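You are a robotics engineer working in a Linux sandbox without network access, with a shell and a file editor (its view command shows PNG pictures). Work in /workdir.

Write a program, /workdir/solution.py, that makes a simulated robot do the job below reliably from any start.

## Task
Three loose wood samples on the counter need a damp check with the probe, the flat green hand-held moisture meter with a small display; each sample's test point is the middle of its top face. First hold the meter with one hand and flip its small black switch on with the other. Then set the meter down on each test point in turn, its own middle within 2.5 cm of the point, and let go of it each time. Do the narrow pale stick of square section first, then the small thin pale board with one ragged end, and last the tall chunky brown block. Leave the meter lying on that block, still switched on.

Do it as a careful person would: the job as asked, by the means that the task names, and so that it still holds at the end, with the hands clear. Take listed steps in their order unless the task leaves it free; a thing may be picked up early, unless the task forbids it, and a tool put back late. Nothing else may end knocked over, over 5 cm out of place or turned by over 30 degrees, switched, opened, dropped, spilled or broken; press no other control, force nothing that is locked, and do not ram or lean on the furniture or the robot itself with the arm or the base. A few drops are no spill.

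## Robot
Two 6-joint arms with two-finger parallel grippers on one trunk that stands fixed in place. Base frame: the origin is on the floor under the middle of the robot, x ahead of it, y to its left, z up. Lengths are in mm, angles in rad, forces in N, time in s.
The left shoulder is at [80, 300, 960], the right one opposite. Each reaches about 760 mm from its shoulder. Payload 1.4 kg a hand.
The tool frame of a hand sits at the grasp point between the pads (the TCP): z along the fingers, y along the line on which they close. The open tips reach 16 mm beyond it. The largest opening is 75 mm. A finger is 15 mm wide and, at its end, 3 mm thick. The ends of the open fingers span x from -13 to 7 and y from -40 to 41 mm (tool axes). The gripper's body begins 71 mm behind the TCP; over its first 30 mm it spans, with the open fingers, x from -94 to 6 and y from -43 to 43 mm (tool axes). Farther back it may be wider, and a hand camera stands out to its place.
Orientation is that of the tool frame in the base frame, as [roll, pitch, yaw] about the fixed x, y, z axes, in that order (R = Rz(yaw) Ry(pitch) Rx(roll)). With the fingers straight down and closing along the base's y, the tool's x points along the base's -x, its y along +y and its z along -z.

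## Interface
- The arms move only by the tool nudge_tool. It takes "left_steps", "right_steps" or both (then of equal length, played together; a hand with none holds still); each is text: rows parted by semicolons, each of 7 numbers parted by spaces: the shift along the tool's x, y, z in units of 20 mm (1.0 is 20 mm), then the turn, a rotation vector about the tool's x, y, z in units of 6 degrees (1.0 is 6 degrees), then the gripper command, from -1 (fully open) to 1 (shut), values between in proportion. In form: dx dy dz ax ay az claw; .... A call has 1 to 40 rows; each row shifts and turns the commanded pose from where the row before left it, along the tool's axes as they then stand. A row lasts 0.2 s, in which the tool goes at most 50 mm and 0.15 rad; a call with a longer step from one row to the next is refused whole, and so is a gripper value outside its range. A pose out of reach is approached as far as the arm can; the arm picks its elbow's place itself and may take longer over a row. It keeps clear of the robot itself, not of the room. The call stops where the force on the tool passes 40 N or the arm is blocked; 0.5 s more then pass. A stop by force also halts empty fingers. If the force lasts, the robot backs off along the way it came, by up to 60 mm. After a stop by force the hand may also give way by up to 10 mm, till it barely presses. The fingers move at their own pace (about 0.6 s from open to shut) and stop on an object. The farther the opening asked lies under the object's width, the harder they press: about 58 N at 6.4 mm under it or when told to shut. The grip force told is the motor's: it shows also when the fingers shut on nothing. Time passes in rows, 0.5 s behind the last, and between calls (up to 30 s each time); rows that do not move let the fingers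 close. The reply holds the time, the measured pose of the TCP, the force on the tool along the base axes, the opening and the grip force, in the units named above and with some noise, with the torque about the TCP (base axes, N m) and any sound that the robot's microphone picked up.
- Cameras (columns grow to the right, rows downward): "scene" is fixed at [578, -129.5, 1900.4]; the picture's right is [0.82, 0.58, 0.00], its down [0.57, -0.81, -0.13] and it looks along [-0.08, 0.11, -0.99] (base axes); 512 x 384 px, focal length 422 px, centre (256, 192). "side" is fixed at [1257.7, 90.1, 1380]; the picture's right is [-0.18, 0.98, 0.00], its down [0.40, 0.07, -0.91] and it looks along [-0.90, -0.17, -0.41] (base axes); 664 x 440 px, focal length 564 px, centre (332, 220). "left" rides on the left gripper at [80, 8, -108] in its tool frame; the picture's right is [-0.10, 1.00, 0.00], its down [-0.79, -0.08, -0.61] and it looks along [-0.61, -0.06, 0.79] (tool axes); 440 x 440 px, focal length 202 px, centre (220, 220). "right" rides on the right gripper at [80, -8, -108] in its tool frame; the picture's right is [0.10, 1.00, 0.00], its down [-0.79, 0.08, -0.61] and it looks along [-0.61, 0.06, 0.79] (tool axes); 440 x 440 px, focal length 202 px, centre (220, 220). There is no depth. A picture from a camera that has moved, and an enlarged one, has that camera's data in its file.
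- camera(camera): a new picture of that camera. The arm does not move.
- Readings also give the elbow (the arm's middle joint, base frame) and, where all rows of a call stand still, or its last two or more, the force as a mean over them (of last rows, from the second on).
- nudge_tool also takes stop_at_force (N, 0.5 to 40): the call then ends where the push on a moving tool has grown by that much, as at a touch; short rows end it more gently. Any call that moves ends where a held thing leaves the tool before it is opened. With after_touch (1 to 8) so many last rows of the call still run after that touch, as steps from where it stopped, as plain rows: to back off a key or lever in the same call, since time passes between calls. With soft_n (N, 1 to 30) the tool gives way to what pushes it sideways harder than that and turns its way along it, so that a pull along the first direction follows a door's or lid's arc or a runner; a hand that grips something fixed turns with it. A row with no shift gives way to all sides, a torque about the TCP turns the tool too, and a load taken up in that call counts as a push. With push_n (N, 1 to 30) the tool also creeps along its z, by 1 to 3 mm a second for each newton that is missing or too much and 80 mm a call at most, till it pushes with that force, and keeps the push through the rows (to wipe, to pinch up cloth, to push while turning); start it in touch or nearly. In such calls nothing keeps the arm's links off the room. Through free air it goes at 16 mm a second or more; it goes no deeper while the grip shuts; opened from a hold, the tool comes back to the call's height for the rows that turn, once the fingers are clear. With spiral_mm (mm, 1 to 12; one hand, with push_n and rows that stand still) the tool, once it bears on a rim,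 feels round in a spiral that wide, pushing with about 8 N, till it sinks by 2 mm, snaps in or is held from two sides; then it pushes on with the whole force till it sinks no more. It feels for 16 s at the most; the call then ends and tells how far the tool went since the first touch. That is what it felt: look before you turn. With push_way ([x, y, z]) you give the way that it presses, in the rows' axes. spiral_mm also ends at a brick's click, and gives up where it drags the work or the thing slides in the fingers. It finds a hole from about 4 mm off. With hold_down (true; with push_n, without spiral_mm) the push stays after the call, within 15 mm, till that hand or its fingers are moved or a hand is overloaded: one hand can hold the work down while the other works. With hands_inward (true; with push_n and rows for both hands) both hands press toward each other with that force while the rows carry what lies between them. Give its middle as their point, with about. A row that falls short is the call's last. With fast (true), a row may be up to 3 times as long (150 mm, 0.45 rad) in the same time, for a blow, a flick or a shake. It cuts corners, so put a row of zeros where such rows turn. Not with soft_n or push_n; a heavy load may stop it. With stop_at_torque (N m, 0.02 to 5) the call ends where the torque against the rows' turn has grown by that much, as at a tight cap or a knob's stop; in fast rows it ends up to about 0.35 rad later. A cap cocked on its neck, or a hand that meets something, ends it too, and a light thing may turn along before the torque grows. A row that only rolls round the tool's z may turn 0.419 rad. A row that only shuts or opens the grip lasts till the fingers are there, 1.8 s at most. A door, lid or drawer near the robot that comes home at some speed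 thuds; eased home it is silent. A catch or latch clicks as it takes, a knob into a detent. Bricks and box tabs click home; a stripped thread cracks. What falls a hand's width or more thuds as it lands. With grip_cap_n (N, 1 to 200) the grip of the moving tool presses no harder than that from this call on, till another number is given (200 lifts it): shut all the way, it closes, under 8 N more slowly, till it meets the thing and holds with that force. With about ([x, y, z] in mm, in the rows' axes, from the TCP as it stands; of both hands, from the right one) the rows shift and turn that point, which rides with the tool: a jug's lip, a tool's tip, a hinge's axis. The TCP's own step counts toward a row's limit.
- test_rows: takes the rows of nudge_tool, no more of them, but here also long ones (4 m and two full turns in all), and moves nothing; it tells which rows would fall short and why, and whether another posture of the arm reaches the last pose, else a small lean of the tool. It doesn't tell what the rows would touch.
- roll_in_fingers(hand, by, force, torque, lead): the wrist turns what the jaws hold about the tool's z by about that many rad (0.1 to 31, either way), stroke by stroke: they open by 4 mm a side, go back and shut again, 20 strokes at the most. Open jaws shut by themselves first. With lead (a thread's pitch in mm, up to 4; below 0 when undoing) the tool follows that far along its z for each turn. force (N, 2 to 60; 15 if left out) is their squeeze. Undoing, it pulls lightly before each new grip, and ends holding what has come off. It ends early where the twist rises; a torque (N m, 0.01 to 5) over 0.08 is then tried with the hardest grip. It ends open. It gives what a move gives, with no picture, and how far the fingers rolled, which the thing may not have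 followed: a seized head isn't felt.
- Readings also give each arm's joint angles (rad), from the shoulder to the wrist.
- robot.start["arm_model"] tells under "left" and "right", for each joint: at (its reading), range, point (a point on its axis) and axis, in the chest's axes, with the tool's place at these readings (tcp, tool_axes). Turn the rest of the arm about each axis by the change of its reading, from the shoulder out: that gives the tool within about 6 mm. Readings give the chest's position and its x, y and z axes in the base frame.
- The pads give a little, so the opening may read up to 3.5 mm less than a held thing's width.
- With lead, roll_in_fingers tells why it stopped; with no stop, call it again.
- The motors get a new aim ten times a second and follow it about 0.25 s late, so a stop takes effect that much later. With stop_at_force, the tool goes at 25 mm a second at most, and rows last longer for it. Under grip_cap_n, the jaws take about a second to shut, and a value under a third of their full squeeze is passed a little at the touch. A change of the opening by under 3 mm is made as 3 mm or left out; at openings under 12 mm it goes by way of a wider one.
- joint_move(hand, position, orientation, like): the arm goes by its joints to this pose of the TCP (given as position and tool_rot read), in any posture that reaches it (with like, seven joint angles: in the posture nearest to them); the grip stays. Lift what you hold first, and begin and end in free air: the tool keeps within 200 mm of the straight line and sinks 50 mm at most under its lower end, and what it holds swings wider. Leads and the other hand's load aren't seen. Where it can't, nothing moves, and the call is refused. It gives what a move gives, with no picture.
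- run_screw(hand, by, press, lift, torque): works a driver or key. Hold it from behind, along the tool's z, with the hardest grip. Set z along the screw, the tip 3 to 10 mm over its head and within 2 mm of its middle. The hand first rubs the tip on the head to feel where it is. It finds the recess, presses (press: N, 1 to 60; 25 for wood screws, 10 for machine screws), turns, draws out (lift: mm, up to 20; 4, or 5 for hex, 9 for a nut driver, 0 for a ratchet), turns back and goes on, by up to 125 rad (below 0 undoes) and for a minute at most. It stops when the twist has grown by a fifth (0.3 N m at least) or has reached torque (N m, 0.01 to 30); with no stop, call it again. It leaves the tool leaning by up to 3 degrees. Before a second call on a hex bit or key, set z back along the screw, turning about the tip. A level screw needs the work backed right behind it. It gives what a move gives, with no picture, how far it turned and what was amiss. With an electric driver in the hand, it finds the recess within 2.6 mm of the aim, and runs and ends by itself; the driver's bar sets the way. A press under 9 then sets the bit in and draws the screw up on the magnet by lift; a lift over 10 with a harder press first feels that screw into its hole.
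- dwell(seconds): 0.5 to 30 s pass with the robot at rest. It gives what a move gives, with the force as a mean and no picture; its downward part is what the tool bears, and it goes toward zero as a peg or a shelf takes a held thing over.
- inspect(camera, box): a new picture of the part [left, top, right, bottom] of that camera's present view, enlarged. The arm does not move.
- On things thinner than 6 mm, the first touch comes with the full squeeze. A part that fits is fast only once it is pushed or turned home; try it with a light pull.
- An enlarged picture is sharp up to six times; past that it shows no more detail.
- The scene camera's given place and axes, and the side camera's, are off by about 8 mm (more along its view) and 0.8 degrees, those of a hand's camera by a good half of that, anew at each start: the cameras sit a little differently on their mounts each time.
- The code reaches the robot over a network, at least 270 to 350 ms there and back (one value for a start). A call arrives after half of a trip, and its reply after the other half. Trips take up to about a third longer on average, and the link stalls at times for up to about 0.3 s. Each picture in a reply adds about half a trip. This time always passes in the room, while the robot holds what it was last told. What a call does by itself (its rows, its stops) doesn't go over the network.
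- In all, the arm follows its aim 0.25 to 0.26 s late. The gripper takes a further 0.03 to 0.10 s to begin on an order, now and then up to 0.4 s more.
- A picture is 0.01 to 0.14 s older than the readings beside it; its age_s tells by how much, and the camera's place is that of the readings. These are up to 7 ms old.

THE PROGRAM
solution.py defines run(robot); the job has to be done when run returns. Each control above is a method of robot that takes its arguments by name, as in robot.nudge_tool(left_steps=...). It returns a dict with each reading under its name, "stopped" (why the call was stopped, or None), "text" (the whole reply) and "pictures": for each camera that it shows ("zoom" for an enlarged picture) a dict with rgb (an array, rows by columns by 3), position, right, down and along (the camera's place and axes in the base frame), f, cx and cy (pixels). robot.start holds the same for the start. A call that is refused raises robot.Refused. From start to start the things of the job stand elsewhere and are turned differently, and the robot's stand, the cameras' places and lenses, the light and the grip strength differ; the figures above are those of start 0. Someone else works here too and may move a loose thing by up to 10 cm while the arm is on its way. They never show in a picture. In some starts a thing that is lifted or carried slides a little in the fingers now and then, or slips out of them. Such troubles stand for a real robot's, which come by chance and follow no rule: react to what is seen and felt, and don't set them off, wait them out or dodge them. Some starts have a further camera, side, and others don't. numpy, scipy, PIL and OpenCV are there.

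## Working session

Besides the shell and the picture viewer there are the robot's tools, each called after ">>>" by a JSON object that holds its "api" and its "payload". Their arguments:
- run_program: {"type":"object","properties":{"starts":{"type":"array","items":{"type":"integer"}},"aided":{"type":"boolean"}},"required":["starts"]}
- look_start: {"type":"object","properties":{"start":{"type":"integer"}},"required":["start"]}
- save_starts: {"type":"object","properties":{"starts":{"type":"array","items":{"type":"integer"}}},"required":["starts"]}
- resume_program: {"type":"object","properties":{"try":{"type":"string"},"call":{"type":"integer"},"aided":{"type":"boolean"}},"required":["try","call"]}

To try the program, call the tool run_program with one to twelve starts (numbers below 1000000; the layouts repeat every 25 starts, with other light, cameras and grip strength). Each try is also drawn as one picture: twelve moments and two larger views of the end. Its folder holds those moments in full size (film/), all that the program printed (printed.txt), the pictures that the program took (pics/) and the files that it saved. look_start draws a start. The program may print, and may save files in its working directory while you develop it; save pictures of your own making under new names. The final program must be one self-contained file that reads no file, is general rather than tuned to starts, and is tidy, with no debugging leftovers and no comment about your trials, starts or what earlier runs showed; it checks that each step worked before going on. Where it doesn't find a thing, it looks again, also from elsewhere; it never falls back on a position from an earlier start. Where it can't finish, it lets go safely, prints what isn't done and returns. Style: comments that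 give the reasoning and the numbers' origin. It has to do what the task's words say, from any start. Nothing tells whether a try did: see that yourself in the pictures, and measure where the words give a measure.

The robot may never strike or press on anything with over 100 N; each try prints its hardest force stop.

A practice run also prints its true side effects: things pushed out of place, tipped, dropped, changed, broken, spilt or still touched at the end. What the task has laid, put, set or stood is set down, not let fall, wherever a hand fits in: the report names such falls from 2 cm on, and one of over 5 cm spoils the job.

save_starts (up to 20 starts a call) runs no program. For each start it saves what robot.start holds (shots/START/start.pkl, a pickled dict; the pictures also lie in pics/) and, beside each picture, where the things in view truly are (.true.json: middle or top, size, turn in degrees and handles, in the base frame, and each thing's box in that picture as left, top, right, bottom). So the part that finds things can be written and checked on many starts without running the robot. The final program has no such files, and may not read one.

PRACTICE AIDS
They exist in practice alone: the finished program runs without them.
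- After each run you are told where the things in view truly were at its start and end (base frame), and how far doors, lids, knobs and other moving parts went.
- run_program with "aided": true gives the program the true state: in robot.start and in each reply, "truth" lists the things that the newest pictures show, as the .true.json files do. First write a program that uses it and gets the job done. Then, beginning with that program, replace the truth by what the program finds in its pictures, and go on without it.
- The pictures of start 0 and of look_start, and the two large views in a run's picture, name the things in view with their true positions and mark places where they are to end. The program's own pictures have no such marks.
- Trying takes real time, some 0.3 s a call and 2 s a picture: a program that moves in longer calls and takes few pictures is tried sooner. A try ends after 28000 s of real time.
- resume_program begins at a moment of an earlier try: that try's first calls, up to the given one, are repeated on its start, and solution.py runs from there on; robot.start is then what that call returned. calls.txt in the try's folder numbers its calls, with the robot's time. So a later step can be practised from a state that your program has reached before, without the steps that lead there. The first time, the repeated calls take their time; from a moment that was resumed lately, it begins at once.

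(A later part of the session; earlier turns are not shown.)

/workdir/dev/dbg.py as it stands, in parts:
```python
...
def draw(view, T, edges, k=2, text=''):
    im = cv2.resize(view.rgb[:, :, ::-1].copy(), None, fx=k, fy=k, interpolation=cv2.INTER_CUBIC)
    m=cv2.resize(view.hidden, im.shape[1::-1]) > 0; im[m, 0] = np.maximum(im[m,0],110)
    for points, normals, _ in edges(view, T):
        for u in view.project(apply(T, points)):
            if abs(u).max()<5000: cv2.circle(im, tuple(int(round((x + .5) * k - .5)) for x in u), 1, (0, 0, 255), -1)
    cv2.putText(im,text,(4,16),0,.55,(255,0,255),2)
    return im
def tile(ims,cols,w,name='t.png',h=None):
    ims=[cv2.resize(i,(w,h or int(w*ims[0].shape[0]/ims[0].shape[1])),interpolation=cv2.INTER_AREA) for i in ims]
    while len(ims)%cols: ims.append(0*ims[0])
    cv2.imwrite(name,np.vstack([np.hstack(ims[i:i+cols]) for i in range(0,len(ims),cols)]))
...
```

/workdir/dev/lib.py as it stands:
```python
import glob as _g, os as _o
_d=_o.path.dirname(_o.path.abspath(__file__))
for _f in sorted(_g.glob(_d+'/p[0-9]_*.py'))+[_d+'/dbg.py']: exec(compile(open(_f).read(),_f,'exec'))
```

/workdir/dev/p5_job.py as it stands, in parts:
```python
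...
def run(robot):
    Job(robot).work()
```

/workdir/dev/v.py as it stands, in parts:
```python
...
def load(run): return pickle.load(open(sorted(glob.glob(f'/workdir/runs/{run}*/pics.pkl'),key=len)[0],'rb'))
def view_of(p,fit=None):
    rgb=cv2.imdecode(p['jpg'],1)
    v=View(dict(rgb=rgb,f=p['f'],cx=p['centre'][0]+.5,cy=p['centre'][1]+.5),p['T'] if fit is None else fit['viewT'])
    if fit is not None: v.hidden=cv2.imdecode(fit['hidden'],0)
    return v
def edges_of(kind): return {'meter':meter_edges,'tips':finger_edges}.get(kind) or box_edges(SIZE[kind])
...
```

>>> {"api": "run_program", "payload": {"starts": [17,10,14,18,19,20,21,22,23,24], "aided": true}}

```text
start 17: the program ran to its end; ended at 296 s after 228 calls; force stops 0; side effects: none; picture: runs/018_start17/film.png
truly, at the start (base frame, mm): moisture meter middle [578.0, 175.0, 912.0], turned -90.0 degrees; meter switch middle [533.0, 175.0, 929.0], turned to -0.0 degrees (shut 0.0, open 50.0); pale offcut middle [473.0, 399.0, 919.0], turned 12.0 degrees; rough trim block middle [497.0, 13.0, 909.0], turned -134.0 degrees; oak block middle [512.0, -237.0, 940.0], turned -63.0 degrees; left bar drawer middle [623.0, 331.0, 760.0], slid to 0.0 (shut 0.0, open 360.0); middle bar drawer middle [623.0, -174.0, 760.0], slid to 0.0 (shut 0.0, open 360.0); pen switch middle [680.0, 223.0, 924.0], turned to -0.0 degrees (shut 0.0, open 50.0); voltage pen middle [681.0, 168.0, 910.0], turned -90.0 degrees; staple gun middle [707.0, -123.0, 912.0], turned -90.0 degrees
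truly, at the end (base frame, mm): moisture meter middle [516.0, -236.0, 992.0], turned -72.0 degrees; meter switch middle [480.0, -248.0, 1009.0], turned to 50.0 degrees (shut 0.0, open 50.0); pale offcut middle [473.0, 399.0, 919.0], turned 12.0 degrees; rough trim block middle [497.0, 13.0, 909.0], turned -134.0 degrees; oak block middle [512.0, -237.0, 940.0], turned -63.0 degrees; pen switch middle [680.0, 223.0, 924.0], turned to -0.0 degrees (shut 0.0, open 50.0)
truly, parts that move: meter switch turns from 0 (shut) to 50 (open) degrees: -0 at the start, -0 to 50 on the way, 50 at the end; left bar drawer slides from 0 (shut) to 360 (open) mm: 0 at the start, 0 to 0 on the way, 0 at the end; middle bar drawer slides from 0 (shut) to 360 (open) mm: 0 at the start, 0 to 0 on the way, 0 at the end; pen switch turns from 0 (shut) to 50 (open) degrees: -0 at the start, -0 to -0 on the way, -0 at the end; battery flap turns from 0 (shut) to 110 (open) degrees: -0 at the start, -0 to -0 on the way, -0 at the end; detector test button slides from 0 (shut) to 3 (open) mm: -0 at the start, -0 to -0 on the way, -0 at the end; pack release button turns from 0 (shut) to 18 (open) degrees: -0 at the start, -0 to -0 on the way, -0 at the end; staple lever turns from 0 (shut) to 18 (open) degrees: -0 at the start, -0 to -0 on the way, -0 at the end
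Setback: the hand's camera does not find the board
Done: the meter is on, has lain on the stick and the board, and lies on the block.
stick stick at [-7.  1.  0.] tilt 0 sw 50.0; board board at [-6.  2.  0.] tilt 0 sw 50.0; block block at [-4.  0.  0.] tilt 0 sw 50.0

start 10: the program ran to its end; ended at 282 s after 207 calls; force stops 0; side effects: none; picture: runs/018_start10/film.png
truly, at the start (base frame, mm): moisture meter middle [518.0, 164.0, 912.0], turned -90.0 degrees; meter switch middle [473.0, 164.0, 929.0], turned to -0.0 degrees (shut 0.0, open 50.0); pale offcut middle [491.0, 320.0, 919.0], turned 53.0 degrees; rough trim block middle [405.0, 14.0, 909.0], turned -158.0 degrees; oak block middle [412.0, -138.0, 940.0], turned 84.0 degrees; left bar drawer middle [573.0, 331.0, 760.0], slid to 0.0 (shut 0.0, open 360.0); pen switch middle [630.0, 223.0, 924.0], turned to -0.0 degrees (shut 0.0, open 50.0); voltage pen middle [631.0, 168.0, 910.0], turned -90.0 degrees; middle bar drawer middle [573.0, -174.0, 760.0], slid to 0.0 (shut 0.0, open 360.0); nine volt battery middle [640.0, 43.0, 908.0], turned -90.0 degrees; battery flap middle [695.0, 150.0, 935.0], turned to -0.0 degrees (shut 0.0, open 110.0); right bar drawer middle [573.0, -680.0, 760.0], slid to 0.0 (shut 0.0, open 360.0); smoke detector middle [730.0, 150.0, 916.0], turned -90.0 degrees; pack release button middle [729.0, 365.0, 911.0], turned to -0.0 degrees (shut 0.0, open 18.0)
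truly, at the end (base frame, mm): moisture meter middle [416.0, -139.0, 992.0], turned -95.0 degrees; meter switch middle [378.0, -135.0, 1009.0], turned to 50.0 degrees (shut 0.0, open 50.0); pale offcut middle [491.0, 320.0, 919.0], turned 53.0 degrees; rough trim block middle [405.0, 14.0, 909.0], turned -158.0 degrees; oak block middle [412.0, -138.0, 940.0], turned 84.0 degrees; pen switch middle [630.0, 223.0, 924.0], turned to -0.0 degrees (shut 0.0, open 50.0); voltage pen middle [631.0, 168.0, 910.0], turned -90.0 degrees
truly, parts that move: meter switch turns from 0 (shut) to 50 (open) degrees: -0 at the start, -0 to 50 on the way, 50 at the end; left bar drawer slides from 0 (shut) to 360 (open) mm: 0 at the start, 0 to 0 on the way, 0 at the end; pen switch turns from 0 (shut) to 50 (open) degrees: -0 at the start, -0 to -0 on the way, -0 at the end; middle bar drawer slides from 0 (shut) to 360 (open) mm: 0 at the start, 0 to 0 on the way, 0 at the end; battery flap turns from 0 (shut) to 110 (open) degrees: -0 at the start, -0 to -0 on the way, -0 at the end; right bar drawer slides from 0 (shut) to 360 (open) mm: 0 at the start, 0 to 0 on the way, 0 at the end; pack release button turns from 0 (shut) to 18 (open) degrees: -0 at the start, -0 to -0 on the way, -0 at the end; detector test button slides from 0 (shut) to 3 (open) mm: -0 at the start, -0 to -0 on the way, -0 at the end
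Done: the meter is on, has lain on the stick and the board, and lies on the block.
stick stick at [-2. -1.  0.] tilt 0 sw 50.0; board board at [-2. -4.  0.] tilt 0 sw 50.0; block block at [-4.  1.  0.] tilt 0 sw 50.0

start 14: the program ran to its end; ended at 367 s after 281 calls; force stops 0; side effects: none; picture: runs/018_start14/film.png
truly, at the start (base frame, mm): moisture meter middle [516.0, 52.0, 912.0], turned -90.0 degrees; meter switch middle [471.0, 52.0, 929.0], turned to -0.0 degrees (shut 0.0, open 50.0); pale offcut middle [606.0, 172.0, 919.0], turned 97.0 degrees; rough trim block middle [579.0, -89.0, 909.0], turned 89.0 degrees; oak block middle [497.0, -176.0, 940.0], turned -101.0 degrees; left bar drawer middle [623.0, 280.0, 760.0], slid to 0.0 (shut 0.0, open 360.0); middle bar drawer middle [623.0, -224.0, 760.0], slid to 0.0 (shut 0.0, open 360.0); pen switch middle [680.0, 173.0, 924.0], turned to -0.0 degrees (shut 0.0, open 50.0); voltage pen middle [681.0, 118.0, 910.0], turned -90.0 degrees; staple gun middle [707.0, -173.0, 912.0], turned -90.0 degrees
truly, at the end (base frame, mm): moisture meter middle [504.0, -178.0, 992.0], turned -121.0 degrees; meter switch middle [471.0, -158.0, 1009.0], turned to 50.0 degrees (shut 0.0, open 50.0); pale offcut middle [606.0, 172.0, 919.0], turned 98.0 degrees; rough trim block middle [579.0, -89.0, 909.0], turned 89.0 degrees; oak block middle [497.0, -176.0, 940.0], turned -101.0 degrees
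truly, parts that move: meter switch turns from 0 (shut) to 50 (open) degrees: -0 at the start, -0 to 50 on the way, 50 at the end; left bar drawer slides from 0 (shut) to 360 (open) mm: 0 at the start, 0 to 0 on the way, 0 at the end; middle bar drawer slides from 0 (shut) to 360 (open) mm: 0 at the start, 0 to 0 on the way, 0 at the end; pen switch turns from 0 (shut) to 50 (open) degrees: -0 at the start, -0 to -0 on the way, -0 at the end; battery flap turns from 0 (shut) to 110 (open) degrees: -0 at the start, -0 to -0 on the way, -0 at the end; detector test button slides from 0 (shut) to 3 (open) mm: -0 at the start, -0 to -0 on the way, -0 at the end; staple lever turns from 0 (shut) to 18 (open) degrees: -0 at the start, -0 to -0 on the way, -0 at the end; pack release button turns from 0 (shut) to 18 (open) degrees: -0 at the start, -0 to -0 on the way, -0 at the end
Setback: the meter is not where it was
Done: the meter is on, has lain on the stick and the board, and lies on the block.
stick stick at [-1. -0.  0.] tilt 0 sw 50.0; board board at [-5.  1.  0.] tilt 0 sw 50.0; block block at [-7. -2.  0.] tilt 0 sw 50.0

start 18: the program ran to its end; ended at 423 s after 309 calls; force stops 0; side effects: none; picture: runs/018_start18/film.png
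truly, at the start (base frame, mm): moisture meter middle [482.0, 162.0, 912.0], turned -90.0 degrees; meter switch middle [437.0, 162.0, 929.0], turned to -0.0 degrees (shut 0.0, open 50.0); pale offcut middle [579.0, 302.0, 919.0], turned 132.0 degrees; rough trim block middle [459.0, 14.0, 909.0], turned 102.0 degrees; oak block middle [597.0, -262.0, 940.0], turned -167.0 degrees; left bar drawer middle [623.0, 280.0, 760.0], slid to 0.0 (shut 0.0, open 360.0); middle bar drawer middle [623.0, -224.0, 760.0], slid to 0.0 (shut 0.0, open 360.0); pen switch middle [680.0, 173.0, 924.0], turned to -0.0 degrees (shut 0.0, open 50.0); voltage pen middle [681.0, 118.0, 910.0], turned -90.0 degrees; staple gun middle [707.0, -173.0, 912.0], turned -90.0 degrees
truly, at the end (base frame, mm): moisture meter middle [517.0, -151.0, 912.0], turned -89.0 degrees; meter switch middle [478.0, -152.0, 929.0], turned to 50.0 degrees (shut 0.0, open 50.0); pale offcut middle [579.0, 302.0, 919.0], turned 132.0 degrees; rough trim block middle [459.0, 14.0, 909.0], turned 102.0 degrees; oak block middle [597.0, -262.0, 940.0], turned -167.0 degrees; staple gun middle [707.0, -173.0, 912.0], turned -90.0 degrees; middle bar drawer middle [623.0, -224.0, 760.0], slid to 0.0 (shut 0.0, open 360.0); nine volt battery middle [690.0, -7.0, 908.0], turned -90.0 degrees; staple lever middle [771.0, -178.0, 912.0], turned to -0.0 degrees (shut 0.0, open 18.0); voltage pen middle [681.0, 118.0, 910.0], turned -90.0 degrees; battery flap middle [745.0, 100.0, 935.0], turned to -0.0 degrees (shut 0.0, open 110.0); pen switch middle [680.0, 173.0, 924.0], turned to -0.0 degrees (shut 0.0, open 50.0); smoke detector middle [780.0, 100.0, 916.0], turned -90.0 degrees; wire vent screen middle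 [884.0, -151.0, 920.0], turned -88.0 degrees; vent screen frame middle [885.0, -150.0, 909.0], turned -90.0 degrees; detector test button middle [802.0, 100.0, 936.0], slid to -0.0 (shut 0.0, open 3.0)
truly, parts that move: meter switch turns from 0 (shut) to 50 (open) degrees: -0 at the start, -0 to 50 on the way, 50 at the end; left bar drawer slides from 0 (shut) to 360 (open) mm: 0 at the start, 0 to 0 on the way, 0 at the end; middle bar drawer slides from 0 (shut) to 360 (open) mm: 0 at the start, 0 to 0 on the way, 0 at the end; pen switch turns from 0 (shut) to 50 (open) degrees: -0 at the start, -0 to -0 on the way, -0 at the end; battery flap turns from 0 (shut) to 110 (open) degrees: -0 at the start, -0 to -0 on the way, -0 at the end; detector test button slides from 0 (shut) to 3 (open) mm: -0 at the start, -0 to -0 on the way, -0 at the end; pack release button turns from 0 (shut) to 18 (open) degrees: -0 at the start, -0 to -0 on the way, -0 at the end; staple lever turns from 0 (shut) to 18 (open) degrees: -0 at the start, -0 to -0 on the way, -0 at the end
Setback: the arm was stopped: stopped in row 4 (left hand): the held thing left the tool; the commanded pose is now the measured one
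Setback: the right hand cannot reach that far
Setback: the right hand cannot reach that far
Setback: the right hand cannot reach that far
Setback: the right hand cannot reach that far
Setback: the right hand cannot reach that far
Setback: the right hand cannot reach that far
Setback: the right hand cannot reach that far
Setback: the right hand cannot reach that far
Not done: testing the block
stick stick at [-4.  1.  0.] tilt 0 sw 50.0; board board at [-3. -3.  0.] tilt 0 sw 50.0

start 19: the program ran to its end; ended at 382 s after 296 calls; force stops 0; side effects: none; picture: runs/018_start19/film.png
truly, at the start (base frame, mm): moisture meter middle [529.0, 27.0, 912.0], turned -90.0 degrees; meter switch middle [484.0, 27.0, 929.0], turned to -0.0 degrees (shut 0.0, open 50.0); pale offcut middle [539.0, 186.0, 919.0], turned -78.0 degrees; rough trim block middle [471.0, -82.0, 909.0], turned -116.0 degrees; oak block middle [585.0, -198.0, 940.0], turned 106.0 degrees; left bar drawer middle [623.0, 280.0, 760.0], slid to 0.0 (shut 0.0, open 360.0); middle bar drawer middle [623.0, -224.0, 760.0], slid to 0.0 (shut 0.0, open 360.0); pen switch middle [680.0, 173.0, 924.0], turned to -0.0 degrees (shut 0.0, open 50.0); voltage pen middle [681.0, 118.0, 910.0], turned -90.0 degrees; staple gun middle [707.0, -173.0, 912.0], turned -90.0 degrees
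truly, at the end (base frame, mm): moisture meter middle [435.0, -227.0, 912.0], turned -153.0 degrees; meter switch middle [417.0, -193.0, 929.0], turned to 50.0 degrees (shut 0.0, open 50.0); pale offcut middle [540.0, 186.0, 919.0], turned -78.0 degrees; rough trim block middle [471.0, -82.0, 909.0], turned -116.0 degrees; oak block middle [585.0, -198.0, 940.0], turned 106.0 degrees; middle bar drawer middle [623.0, -224.0, 760.0], slid to 0.0 (shut 0.0, open 360.0); staple gun middle [707.0, -173.0, 912.0], turned -90.0 degrees; nine volt battery middle [690.0, -7.0, 908.0], turned -90.0 degrees; staple lever middle [771.0, -178.0, 912.0], turned to -0.0 degrees (shut 0.0, open 18.0); voltage pen middle [681.0, 118.0, 910.0], turned -90.0 degrees
truly, parts that move: meter switch turns from 0 (shut) to 50 (open) degrees: -0 at the start, -0 to 50 on the way, 50 at the end; left bar drawer slides from 0 (shut) to 360 (open) mm: 0 at the start, 0 to 0 on the way, 0 at the end; middle bar drawer slides from 0 (shut) to 360 (open) mm: 0 at the start, 0 to 0 on the way, 0 at the end; pen switch turns from 0 (shut) to 50 (open) degrees: -0 at the start, -0 to -0 on the way, -0 at the end; battery flap turns from 0 (shut) to 110 (open) degrees: -0 at the start, -0 to -0 on the way, -0 at the end; detector test button slides from 0 (shut) to 3 (open) mm: -0 at the start, -0 to -0 on the way, -0 at the end; staple lever turns from 0 (shut) to 18 (open) degrees: -0 at the start, -0 to -0 on the way, -0 at the end; pack release button turns from 0 (shut) to 18 (open) degrees: -0 at the start, -0 to -0 on the way, -0 at the end
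Setback: the right hand cannot reach that far
Setback: the right hand cannot reach that far
Setback: the meter has turned in the hand
Setback: the right hand cannot reach that far
Setback: the right hand cannot reach that far
Setback: the right hand cannot reach that far
Setback: the right hand cannot reach that far
Not done: testing the block
stick stick at [-3.  1.  0.] tilt 0 sw 50.0; board board at [ 3. -4.  0.] tilt 0 sw 50.0

start 20: the program ran to its end; ended at 423 s after 313 calls; force stops 0; side effects: none; picture: runs/018_start20/film.png
truly, at the start (base frame, mm): moisture meter middle [576.0, 155.0, 912.0], turned -90.0 degrees; meter switch middle [531.0, 155.0, 929.0], turned to -0.0 degrees (shut 0.0, open 50.0); pale offcut middle [615.0, 258.0, 919.0], turned -161.0 degrees; rough trim block middle [517.0, -72.0, 909.0], turned -136.0 degrees; oak block middle [538.0, -312.0, 940.0], turned -118.0 degrees; left bar drawer middle [673.0, 280.0, 760.0], slid to 0.0 (shut 0.0, open 360.0); pen switch middle [730.0, 173.0, 924.0], turned to -0.0 degrees (shut 0.0, open 50.0); voltage pen middle [731.0, 118.0, 910.0], turned -90.0 degrees; middle bar drawer middle [673.0, -224.0, 760.0], slid to 0.0 (shut 0.0, open 360.0); pack release button middle [829.0, 315.0, 911.0], turned to -0.0 degrees (shut 0.0, open 18.0)
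truly, at the end (base frame, mm): moisture meter middle [542.0, -314.0, 992.0], turned -115.0 degrees; meter switch middle [507.0, -298.0, 1009.0], turned to 50.0 degrees (shut 0.0, open 50.0); pale offcut middle [615.0, 258.0, 919.0], turned -161.0 degrees; rough trim block middle [517.0, -72.0, 909.0], turned -136.0 degrees; oak block middle [538.0, -312.0, 940.0], turned -118.0 degrees
truly, parts that move: meter switch turns from 0 (shut) to 50 (open) degrees: -0 at the start, -0 to 50 on the way, 50 at the end; left bar drawer slides from 0 (shut) to 360 (open) mm: 0 at the start, 0 to 0 on the way, 0 at the end; pen switch turns from 0 (shut) to 50 (open) degrees: -0 at the start, -0 to -0 on the way, -0 at the end; middle bar drawer slides from 0 (shut) to 360 (open) mm: 0 at the start, 0 to 0 on the way, 0 at the end; pack release button turns from 0 (shut) to 18 (open) degrees: -0 at the start, -0 to -0 on the way, -0 at the end; battery flap turns from 0 (shut) to 110 (open) degrees: -0 at the start, -0 to -0 on the way, -0 at the end; detector test button slides from 0 (shut) to 3 (open) mm: -0 at the start, -0 to -0 on the way, -0 at the end; staple lever turns from 0 (shut) to 18 (open) degrees: -0 at the start, -0 to -0 on the way, -0 at the end
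Done: the meter is on, has lain on the stick and the board, and lies on the block.
stick stick at [-9.  0.  0.] tilt 0 sw 50.0; board board at [-5. -1.  0.] tilt 0 sw 50.0; block block at [-4.  0.  0.] tilt 0 sw 50.0

start 21: the program ran to its end; ended at 399 s after 288 calls; force stops 0; side effects: none; picture: runs/018_start21/film.png
truly, at the start (base frame, mm): moisture meter middle [549.0, 95.0, 912.0], turned -90.0 degrees; meter switch middle [504.0, 95.0, 929.0], turned to -0.0 degrees (shut 0.0, open 50.0); pale offcut middle [581.0, 244.0, 919.0], turned -128.0 degrees; rough trim block middle [508.0, -73.0, 909.0], turned 0.0 degrees; oak block middle [535.0, -302.0, 940.0], turned -150.0 degrees; left bar drawer middle [623.0, 280.0, 760.0], slid to 0.0 (shut 0.0, open 360.0); middle bar drawer middle [623.0, -224.0, 760.0], slid to 0.0 (shut 0.0, open 360.0); pen switch middle [680.0, 173.0, 924.0], turned to -0.0 degrees (shut 0.0, open 50.0); voltage pen middle [681.0, 118.0, 910.0], turned -90.0 degrees; staple gun middle [707.0, -173.0, 912.0], turned -90.0 degrees
truly, at the end (base frame, mm): moisture meter middle [541.0, -303.0, 992.0], turned -121.0 degrees; meter switch middle [507.0, -283.0, 1009.0], turned to 50.0 degrees (shut 0.0, open 50.0); pale offcut middle [581.0, 244.0, 919.0], turned -128.0 degrees; rough trim block middle [508.0, -73.0, 909.0], turned 0.0 degrees; oak block middle [535.0, -302.0, 940.0], turned -150.0 degrees
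truly, parts that move: meter switch turns from 0 (shut) to 50 (open) degrees: -0 at the start, -0 to 50 on the way, 50 at the end; left bar drawer slides from 0 (shut) to 360 (open) mm: 0 at the start, 0 to 0 on the way, 0 at the end; middle bar drawer slides from 0 (shut) to 360 (open) mm: 0 at the start, 0 to 0 on the way, 0 at the end; pen switch turns from 0 (shut) to 50 (open) degrees: -0 at the start, -0 to -0 on the way, -0 at the end; battery flap turns from 0 (shut) to 110 (open) degrees: -0 at the start, -0 to -0 on the way, -0 at the end; detector test button slides from 0 (shut) to 3 (open) mm: -0 at the start, -0 to -0 on the way, -0 at the end; pack release button turns from 0 (shut) to 18 (open) degrees: -0 at the start, -0 to -0 on the way, -0 at the end; staple lever turns from 0 (shut) to 18 (open) degrees: -0 at the start, -0 to -0 on the way, -0 at the end
Setback: the meter is not where it was
Done: the meter is on, has lain on the stick and the board, and lies on the block.
stick stick at [-4. -1.  0.] tilt 0 sw 50.0; board board at [-5.  2.  0.] tilt 0 sw 50.0; block block at [-6. -2.  0.] tilt 0 sw 50.0

start 22: the program ran to its end; ended at 514 s after 381 calls; force stops 0; side effects: none; picture: runs/018_start22/film.png
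truly, at the start (base frame, mm): moisture meter middle [583.0, 84.0, 912.0], turned -90.0 degrees; meter switch middle [538.0, 84.0, 929.0], turned to -0.0 degrees (shut 0.0, open 50.0); pale offcut middle [603.0, 168.0, 919.0], turned 157.0 degrees; rough trim block middle [668.0, -117.0, 909.0], turned -3.0 degrees; oak block middle [666.0, -254.0, 940.0], turned -172.0 degrees; left bar drawer middle [723.0, 280.0, 760.0], slid to 0.0 (shut 0.0, open 360.0); middle bar drawer middle [723.0, -224.0, 760.0], slid to 0.0 (shut 0.0, open 360.0); pen switch middle [780.0, 173.0, 924.0], turned to -0.0 degrees (shut 0.0, open 50.0); voltage pen middle [781.0, 118.0, 910.0], turned -90.0 degrees; staple gun middle [807.0, -173.0, 912.0], turned -90.0 degrees
truly, at the end (base frame, mm): moisture meter middle [662.0, -258.0, 992.0], turned -82.0 degrees; meter switch middle [624.0, -263.0, 1009.0], turned to 50.0 degrees (shut 0.0, open 50.0); pale offcut middle [603.0, 168.0, 919.0], turned 157.0 degrees; rough trim block middle [671.0, -117.0, 909.0], turned 14.0 degrees; oak block middle [666.0, -254.0, 940.0], turned -172.0 degrees
truly, parts that move: meter switch turns from 0 (shut) to 50 (open) degrees: -0 at the start, -0 to 50 on the way, 50 at the end; left bar drawer slides from 0 (shut) to 360 (open) mm: 0 at the start, 0 to 0 on the way, 0 at the end; middle bar drawer slides from 0 (shut) to 360 (open) mm: 0 at the start, 0 to 0 on the way, 0 at the end; pen switch turns from 0 (shut) to 50 (open) degrees: -0 at the start, -0 to -0 on the way, -0 at the end; battery flap turns from 0 (shut) to 110 (open) degrees: -0 at the start, -0 to -0 on the way, -0 at the end; detector test button slides from 0 (shut) to 3 (open) mm: -0 at the start, -0 to -0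 on the way, -0 at the end; pack release button turns from 0 (shut) to 18 (open) degrees: -0 at the start, -0 to -0 on the way, -0 at the end; staple lever turns from 0 (shut) to 18 (open) degrees: -0 at the start, -0 to -0 on the way, -0 at the end
Setback: the board is not where it was
Done: the meter is on, has lain on the stick and the board, and lies on the block.
stick stick at [-10.  -3.   0.] tilt 0 sw 50.0; board board at [-12.   3.   0.] tilt 0 sw 50.0; block block at [5. 3. 0.] tilt 0 sw 50.0

start 23: the program ran to its end; ended at 350 s after 260 calls; force stops 0; side effects: none; picture: runs/018_start23/film.png
truly, at the start (base frame, mm): moisture meter middle [543.0, 120.0, 912.0], turned -90.0 degrees; meter switch middle [498.0, 120.0, 929.0], turned to -0.0 degrees (shut 0.0, open 50.0); pale offcut middle [582.0, 230.0, 919.0], turned -158.0 degrees; rough trim block middle [513.0, -6.0, 909.0], turned -95.0 degrees; oak block middle [475.0, -169.0, 940.0], turned -156.0 degrees; left bar drawer middle [623.0, 331.0, 760.0], slid to 0.0 (shut 0.0, open 360.0); middle bar drawer middle [623.0, -174.0, 760.0], slid to 0.0 (shut 0.0, open 360.0); pen switch middle [680.0, 223.0, 924.0], turned to -0.0 degrees (shut 0.0, open 50.0); voltage pen middle [681.0, 168.0, 910.0], turned -90.0 degrees; staple gun middle [707.0, -123.0, 912.0], turned -90.0 degrees
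truly, at the end (base frame, mm): moisture meter middle [483.0, -169.0, 992.0], turned -84.0 degrees; meter switch middle [445.0, -173.0, 1009.0], turned to 50.0 degrees (shut 0.0, open 50.0); pale offcut middle [582.0, 230.0, 919.0], turned -157.0 degrees; rough trim block middle [513.0, -6.0, 909.0], turned -95.0 degrees; oak block middle [475.0, -169.0, 940.0], turned -156.0 degrees
truly, parts that move: meter switch turns from 0 (shut) to 50 (open) degrees: -0 at the start, -0 to 50 on the way, 50 at the end; left bar drawer slides from 0 (shut) to 360 (open) mm: 0 at the start, 0 to 0 on the way, 0 at the end; middle bar drawer slides from 0 (shut) to 360 (open) mm: 0 at the start, 0 to 0 on the way, 0 at the end; pen switch turns from 0 (shut) to 50 (open) degrees: -0 at the start, -0 to -0 on the way, -0 at the end; battery flap turns from 0 (shut) to 110 (open) degrees: -0 at the start, -0 to -0 on the way, -0 at the end; detector test button slides from 0 (shut) to 3 (open) mm: -0 at the start, -0 to -0 on the way, -0 at the end; pack release button turns from 0 (shut) to 18 (open) degrees: -0 at the start, -0 to -0 on the way, -0 at the end; staple lever turns from 0 (shut) to 18 (open) degrees: -0 at the start, -0 to -0 on the way, -0 at the end
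Done: the meter is on, has lain on the stick and the board, and lies on the block.
stick stick at [ 2. -0.  0.] tilt 0 sw 50.0; board board at [-1.  2.  0.] tilt 0 sw 50.0; block block at [-8.  1.  0.] tilt 0 sw 50.0

start 24: the program ran to its end; ended at 258 s after 205 calls; force stops 0; side effects: none; picture: runs/018_start24/film.png
truly, at the start (base frame, mm): moisture meter middle [505.0, 120.0, 912.0], turned -90.0 degrees; meter switch middle [460.0, 120.0, 929.0], turned to -0.0 degrees (shut 0.0, open 50.0); pale offcut middle [450.0, 241.0, 919.0], turned -152.0 degrees; rough trim block middle [453.0, 24.0, 909.0], turned -18.0 degrees; oak block middle [495.0, -98.0, 940.0], turned -88.0 degrees; middle bar drawer middle [573.0, -174.0, 760.0], slid to 0.0 (shut 0.0, open 360.0); left bar drawer middle [573.0, 331.0, 760.0], slid to 0.0 (shut 0.0, open 360.0); pen switch middle [630.0, 223.0, 924.0], turned to -0.0 degrees (shut 0.0, open 50.0); staple gun middle [657.0, -123.0, 912.0], turned -90.0 degrees; voltage pen middle [631.0, 168.0, 910.0], turned -90.0 degrees; pack release button middle [729.0, 365.0, 911.0], turned to -0.0 degrees (shut 0.0, open 18.0); staple lever middle [721.0, -128.0, 912.0], turned to -0.0 degrees (shut 0.0, open 18.0); nine volt battery middle [640.0, 43.0, 908.0], turned -90.0 degrees
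truly, at the end (base frame, mm): moisture meter middle [495.0, -97.0, 992.0], turned -90.0 degrees; meter switch middle [457.0, -97.0, 1009.0], turned to 50.0 degrees (shut 0.0, open 50.0); pale offcut middle [450.0, 241.0, 919.0], turned -152.0 degrees; rough trim block middle [453.0, 24.0, 909.0], turned -18.0 degrees; oak block middle [495.0, -98.0, 940.0], turned -88.0 degrees; pen switch middle [630.0, 223.0, 924.0], turned to -0.0 degrees (shut 0.0, open 50.0)
truly, parts that move: meter switch turns from 0 (shut) to 50 (open) degrees: -0 at the start, -0 to 50 on the way, 50 at the end; middle bar drawer slides from 0 (shut) to 360 (open) mm: 0 at the start, 0 to 0 on the way, 0 at the end; left bar drawer slides from 0 (shut) to 360 (open) mm: 0 at the start, 0 to 0 on the way, 0 at the end; pen switch turns from 0 (shut) to 50 (open) degrees: -0 at the start, -0 to -0 on the way, -0 at the end; pack release button turns from 0 (shut) to 18 (open) degrees: -0 at the start, -0 to -0 on the way, -0 at the end; staple lever turns from 0 (shut) to 18 (open) degrees: -0 at the start, -0 to -0 on the way, -0 at the end; battery flap turns from 0 (shut) to 110 (open) degrees: -0 at the start, -0 to -0 on the way, -0 at the end; detector test button slides from 0 (shut) to 3 (open) mm: -0 at the start, -0 to -0 on the way, -0 at the end
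Done: the meter is on, has lain on the stick and the board, and lies on the block.
stick stick at [-3. -3.  0.] tilt 0 sw 50.0; board board at [-1.  0.  0.] tilt 0 sw 50.0; block block at [ 0. -1.  0.] tilt 0 sw 50.0
```

```bash
cd /workdir/dev; grep -v -E "sample|ink|fit .* scene (stick|board|block)" ../runs/018_start18/log.txt | awk '$1>300' | cut -c1-140 | head -48
```

```text
 305.6    fit 119 left meter 0.66 [-0.  -0.1  0.1  0.  -0.  -0.1] 
 305.6    fit 120 scene meter 0.00 [-0.  0.  0. -0.  0.  0.] 
 308.0 touch_down left [478.99  10.71 937.99] 924.9852078383174
 314.1   down 1.2 [463.3  12.1 919.8  -0.6  -1.1 -12.2]
 314.1   letgo [463.3  12.1 919.8  -0.6  -1.1 -12.2] board at [-3. -3. -1.] tilt 1 sw 50.0
 314.1 release left
 327.0 survey
 327.0    fit 122 scene meter 0.36 [-24.2  -0.6  -3.   -0.3  -1.1   2.1] 
 327.0    fit 122 scene meter 0.36 [-0.5  0.   0.1 -0.2 -0.  -0.1] 
 327.0    fit 122 scene meter 0.94 [24.7  0.6 -5.8 -0.1 -2.  -3.4] 
 327.0    fit 122 scene meter 0.94 [ 0.9  0.4 -5.1 -0.1 -2.8 -0.1] 
 327.0   err stick [-3. -1.  0.] board [-2.  1.  0.] block [-4.  3.  0.] meter [-3.  2.  0.]
 327.0   under board slope [0. 0.] lit True | board at [-3. -3.  0.] tilt 0 sw 50.0
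 327.0 fetch
 327.0    route left 3.3 -10 40
 327.0    route right 0.1 -10 40
 327.0    route right 0.1 -10 40
 338.4    fit 127 right meter 0.83 [-6.3 11.  11.1  4.3 -0.8 -3.8] 
 338.4    route right 0.1 -10 40
 342.7    fit 130 right meter 0.90 [ 3.8 -1.5  0.7  2.  -0.7 -0.5] 
 344.9    fit 131 right meter 0.88 [-0.2  0.7  1.2  0.5 -0.1  0.3] 
 347.3    fit 132 right meter 0.74 [ 0.1 -0.3 -0.  -0.   0.1 -0.1] 
 351.5    fit 133 right meter 0.62 [ 1.   0.2 -0.8 -0.5 -0.3 -0.1] 
 356.2    fit 134 right meter 0.61 [-1.8 -0.2 -0.3 -0.1  0.1  0.1] 
 359.0    fit 135 right meter 0.54 [ 0.  -0.1 -0.1 -0.   0.   0.2] 
 361.2    fit 135 right meter 0.56 [ 0.5  0.   1.5 -0.2 -1.4  0.3] 
 361.2    fit 135 right meter 0.49 [-0.2 -0.1  7.1 -0.3  4.3  0.3] 
 361.2    fit 135 right meter 0.48 [  1.9  -0.4 -13.2  -0.1   0.1   0. ] 
 361.2    fit 135 right meter 0.58 [ 6.7 -0.2 21.4  0.2  0.7  0.3] 
 361.2    fit 135 right meter 0.15 [-0.1 -0.1  4.1  0.1 -1.1  0.1] 
 361.2   held right [ -7.9   0.   19.8   0.  139.6   0. ] skew [ 2.2  1.6 -7.3] shift [-3.3 -6.5 -6.9] w 52.6
 361.2 deliver right
 371.8    fit 139 right meter 0.52 [ 0.5 -0.1  1.8  0.3 -1.5  0. ] 
 373.9    fit 139 right meter 0.52 [ 0.5 -0.1  1.8  0.4 -1.5  0. ] 
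 373.9    fit 139 right meter 0.46 [ 0.3 -0.4  9.7  0.3  2.4 -0.2] 
 373.9    fit 139 right meter 0.45 [  2.   -0.3 -13.2   0.5   0.2  -0.1] 
 373.9    fit 139 right meter 0.52 [ 7.5 -0.7 19.7 -0.   0.9  0. ] 
 373.9    fit 139 right meter 0.18 [  7.2  -0.1 -15.1  -0.   -1.9   0. ] 
 373.9    fit 143 right block 0.95 [ -0.3 -15.1  -1.3  -2.8  -0.9   0.3] 
 379.7    fit 147 right meter 0.52 [-0.1  0.1 -0.1  0.1 -0.1  0.3] 
 384.1    fit 147 right meter 0.55 [-0.6 -0.3 -1.9  0.   1.2  0. ] 
 384.1    fit 147 right meter 0.43 [ 0.5 -0.3  7.9 -0.1  3.2 -0. ] 
 384.1    fit 147 right meter 0.44 [  0.6  -0.7 -14.1   0.1   0.8  -0.2] 
 384.1    fit 147 right meter 0.61 [ 6.1 -0.1 20.8  0.2  1.5  0.1] 
 384.1    fit 147 right meter 0.16 [ 0.8 -0.6 -5.4 -0.  -2.4  0.2] 
 384.1    fit 148 scene meter 0.31 [-5.9  2.   0.7 -0.  -0.1  0.1] 
 384.1 PRINT Setback: the right hand cannot reach that far
 384.1 look_out right
```

```bash
cd /workdir/dev; grep -v -E "  sample|ink|fit .* scene (stick|board|block)" ../runs/018_start19/log.txt | awk '$1>255' | cut -c1-140 | head -56
```

```text
 261.5    fit 103 left meter 0.54 [ 0.2  0.1  0.4  0.2 -0.4  0.4] 
 263.5    fit 103 left meter 0.54 [ 0.2  0.2  0.1  0.2 -0.4  0.4] 
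 263.5    fit 103 left meter 0.46 [ 1.5 -0.  19.8  0.2 -5.9  0.1] 
 263.5    fit 103 left meter 0.55 [ 2.9  0.1 -9.2  0.  -3.1  0.2] 
 263.5    fit 103 left meter 0.55 [ 0.4 -0.2 18.6  0.2 -2.6  0.1] 
 263.5    fit 103 left meter 0.35 [  7.9  -0.  -21.   -0.   -4.1   0. ] 
 263.5    fit 104 scene meter 0.00 [-0.  0.  0.  0.  0.  0.] 
 265.9 touch_down left [466.1  -76.66 939.11] 926.1081126928004
 274.2   down 0.5 [479.9 -87.6 919.9  -1.1  -2.5 -30. ]
 283.9   letgo [474.9 -82.4 919.8  -0.5  -0.5 -30.1] board at [ 3. -4. -1.] tilt 1 sw 50.0
 283.9 release left
 297.4 survey
 297.4    fit 106 scene meter 0.39 [-13.1  -3.2 -18.3   0.6   0.4  -0.7] 
 297.4    fit 106 scene meter 0.36 [-3.4 -0.1 -0.5 -0.7  0.1  4.3] 
 297.4    fit 106 scene meter 0.89 [ 20.3   3.4 -11.1  -2.3  -0.8  -1.6] 
 297.4    fit 106 scene meter 0.89 [  3.1   2.  -12.6  -2.2  -1.3  -0.1] 
 297.4   err stick [3. 1. 0.] board [-0.  3.  0.] block [-2.  2.  0.] meter [0. 4. 0.]
 297.4   under board slope [0. 0.] lit True | board at [ 3. -4.  0.] tilt 0 sw 50.0
 297.4 fetch
 297.4    route left 2.1 5 40
 297.4    route right 0.1 -10 40
 297.4    route right 0.1 -10 40
 307.3    fit 111 right meter 0.88 [-8.7  4.6  9.8  4.1 -0.1 -1.2] 
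 307.3    route right 0.1 -10 40
 311.5    fit 114 right meter 0.83 [ 3.1 -1.   2.   0.4  0.1 -0.4] 
 313.1    fit 115 right meter 0.83 [ 0.1  0.1 -0.2  0.2 -0.1 -0. ] 
 315.2    fit 116 right meter 0.65 [ 0.5  0.8  0.1 -0.2  0.1  0.2] 
 317.2    fit 117 right meter 0.53 [ 0.1  0.5  0.5  0.1 -1.3  0.8] 
 317.2    fit 117 right meter 0.57 [-1.1 -0.2 -0.8 -0.1  0.1  0.1] 
 321.9    fit 118 right meter 0.50 [ 0.7  0.1  0.5 -0.2 -0.2  0.1] 
 323.9    fit 118 right meter 0.50 [ 0.7  0.3  0.5 -0.2 -0.2  0.1] 
 323.9    fit 118 right meter 0.38 [ 2.4  0.4 -4.8 -0.   3.1 -0.1] 
 323.9    fit 118 right meter 0.51 [ 2.7  0.2 -6.6 -0.2 -4.6 -0. ] 
 323.9    fit 118 right meter 0.49 [ 5.9  0.2 21.9 -0.3  2.2  0.1] 
 323.9    fit 118 right meter 0.09 [-1.8 -0.  11.  -0.  -1.7 -0. ] 
 326.5    fit 119 right meter 0.56 [ 0.5 -0.  -0.1 -0.1 -0.1  0.1] 
 326.5   held right [ -9.9   0.   18.4   0.  140.2   0. ] skew [ 2.5 -0.  -3.8] shift [ 0.8 -2.2 -3.3] w 52.6
 326.5 deliver right
 326.5 sight_sample right block [ 586.9 -196.   980.     0.     0.     0. ]
 333.2    fit 123 right meter 0.65 [-0.4  0.   0.2  0.1 -0.1 -0.1] 
 333.2    fit 127 right block 0.86 [-4.2 -2.8  5.4 -2.1  1.4 -0.5] 
 338.5    fit 131 right meter 0.64 [ 0.3 -0.  -0.1 -0.1 -0.  -0.2] 
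 338.5    fit 132 scene meter 0.00 [ 0.  0.  0. -0.  0.  0.] 
 343.0    fit 133 right meter 0.53 [-0.  -0.   0.  -0.1 -0.  -0.1] 
 345.0    fit 133 right meter 0.53 [-0.   0.1 -0.  -0.1 -0.  -0.1] 
 345.0    fit 133 right meter 0.51 [ 0.6  0.2  8.8 -0.1  2.6  0.1] 
 345.0    fit 133 right meter 0.27 [-0.8 -0.2  7.1 -0.1 -1.   0.1] 
 345.0    fit 133 right meter 0.61 [ 4.8  0.  20.4 -0.2  3.1  0.1] 
 345.0    fit 133 right meter 0.25 [ 1.5 -0.3 -5.3 -0.1 -1.   0.1] 
 345.0    fit 134 scene meter 0.00 [-0.  0.  0.  0. -0. -0.] 
 345.0 PRINT Setback: the right hand cannot reach that far
 345.0 look_out right
 345.0    fit 136 right meter 0.44 [ 0.7  0.   0.6 -0.1 -0.8  0.1] 
 348.7    fit 136 right meter 0.45 [ 0.   0.2  0.1 -0.2 -0.   0.1] 
 348.7    fit 136 right meter 0.53 [-0.5  0.3  9.9  0.  -5.1 -0. ] 
 348.7    fit 136 right meter 0.53 [ -3.5   0.3 -11.9  -0.2   0.5   0.1] 
```

```bash
cd /workdir/dev; cat > v2.py <<'E'
from v import *
ims=[]
for a in sys.argv[1].split(','):
    run,i,*ks=a.split(':'); p=load(run)[int(i)]
    for k in ks or [0]:
        f=p['fits'][int(k)]; ims.append(draw(view_of(p,f),f['T'],edges_of(f['kind']),1,f"{run[4:]} {i}:{k} {f['agree']:.2f}"))
w=int(sys.argv[3]) if len(sys.argv)>3 else 380
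tile(ims,int(sys.argv[2]) if len(sys.argv)>2 else 4,w,'t.png',w)
E
python3 v2.py 018_start18:147:0:4,018_start19:133:0:4,018_start19:118:0,018_start19:103:0,018_start19:116:0,018_start19:123:0
```

```text
(no output)
```

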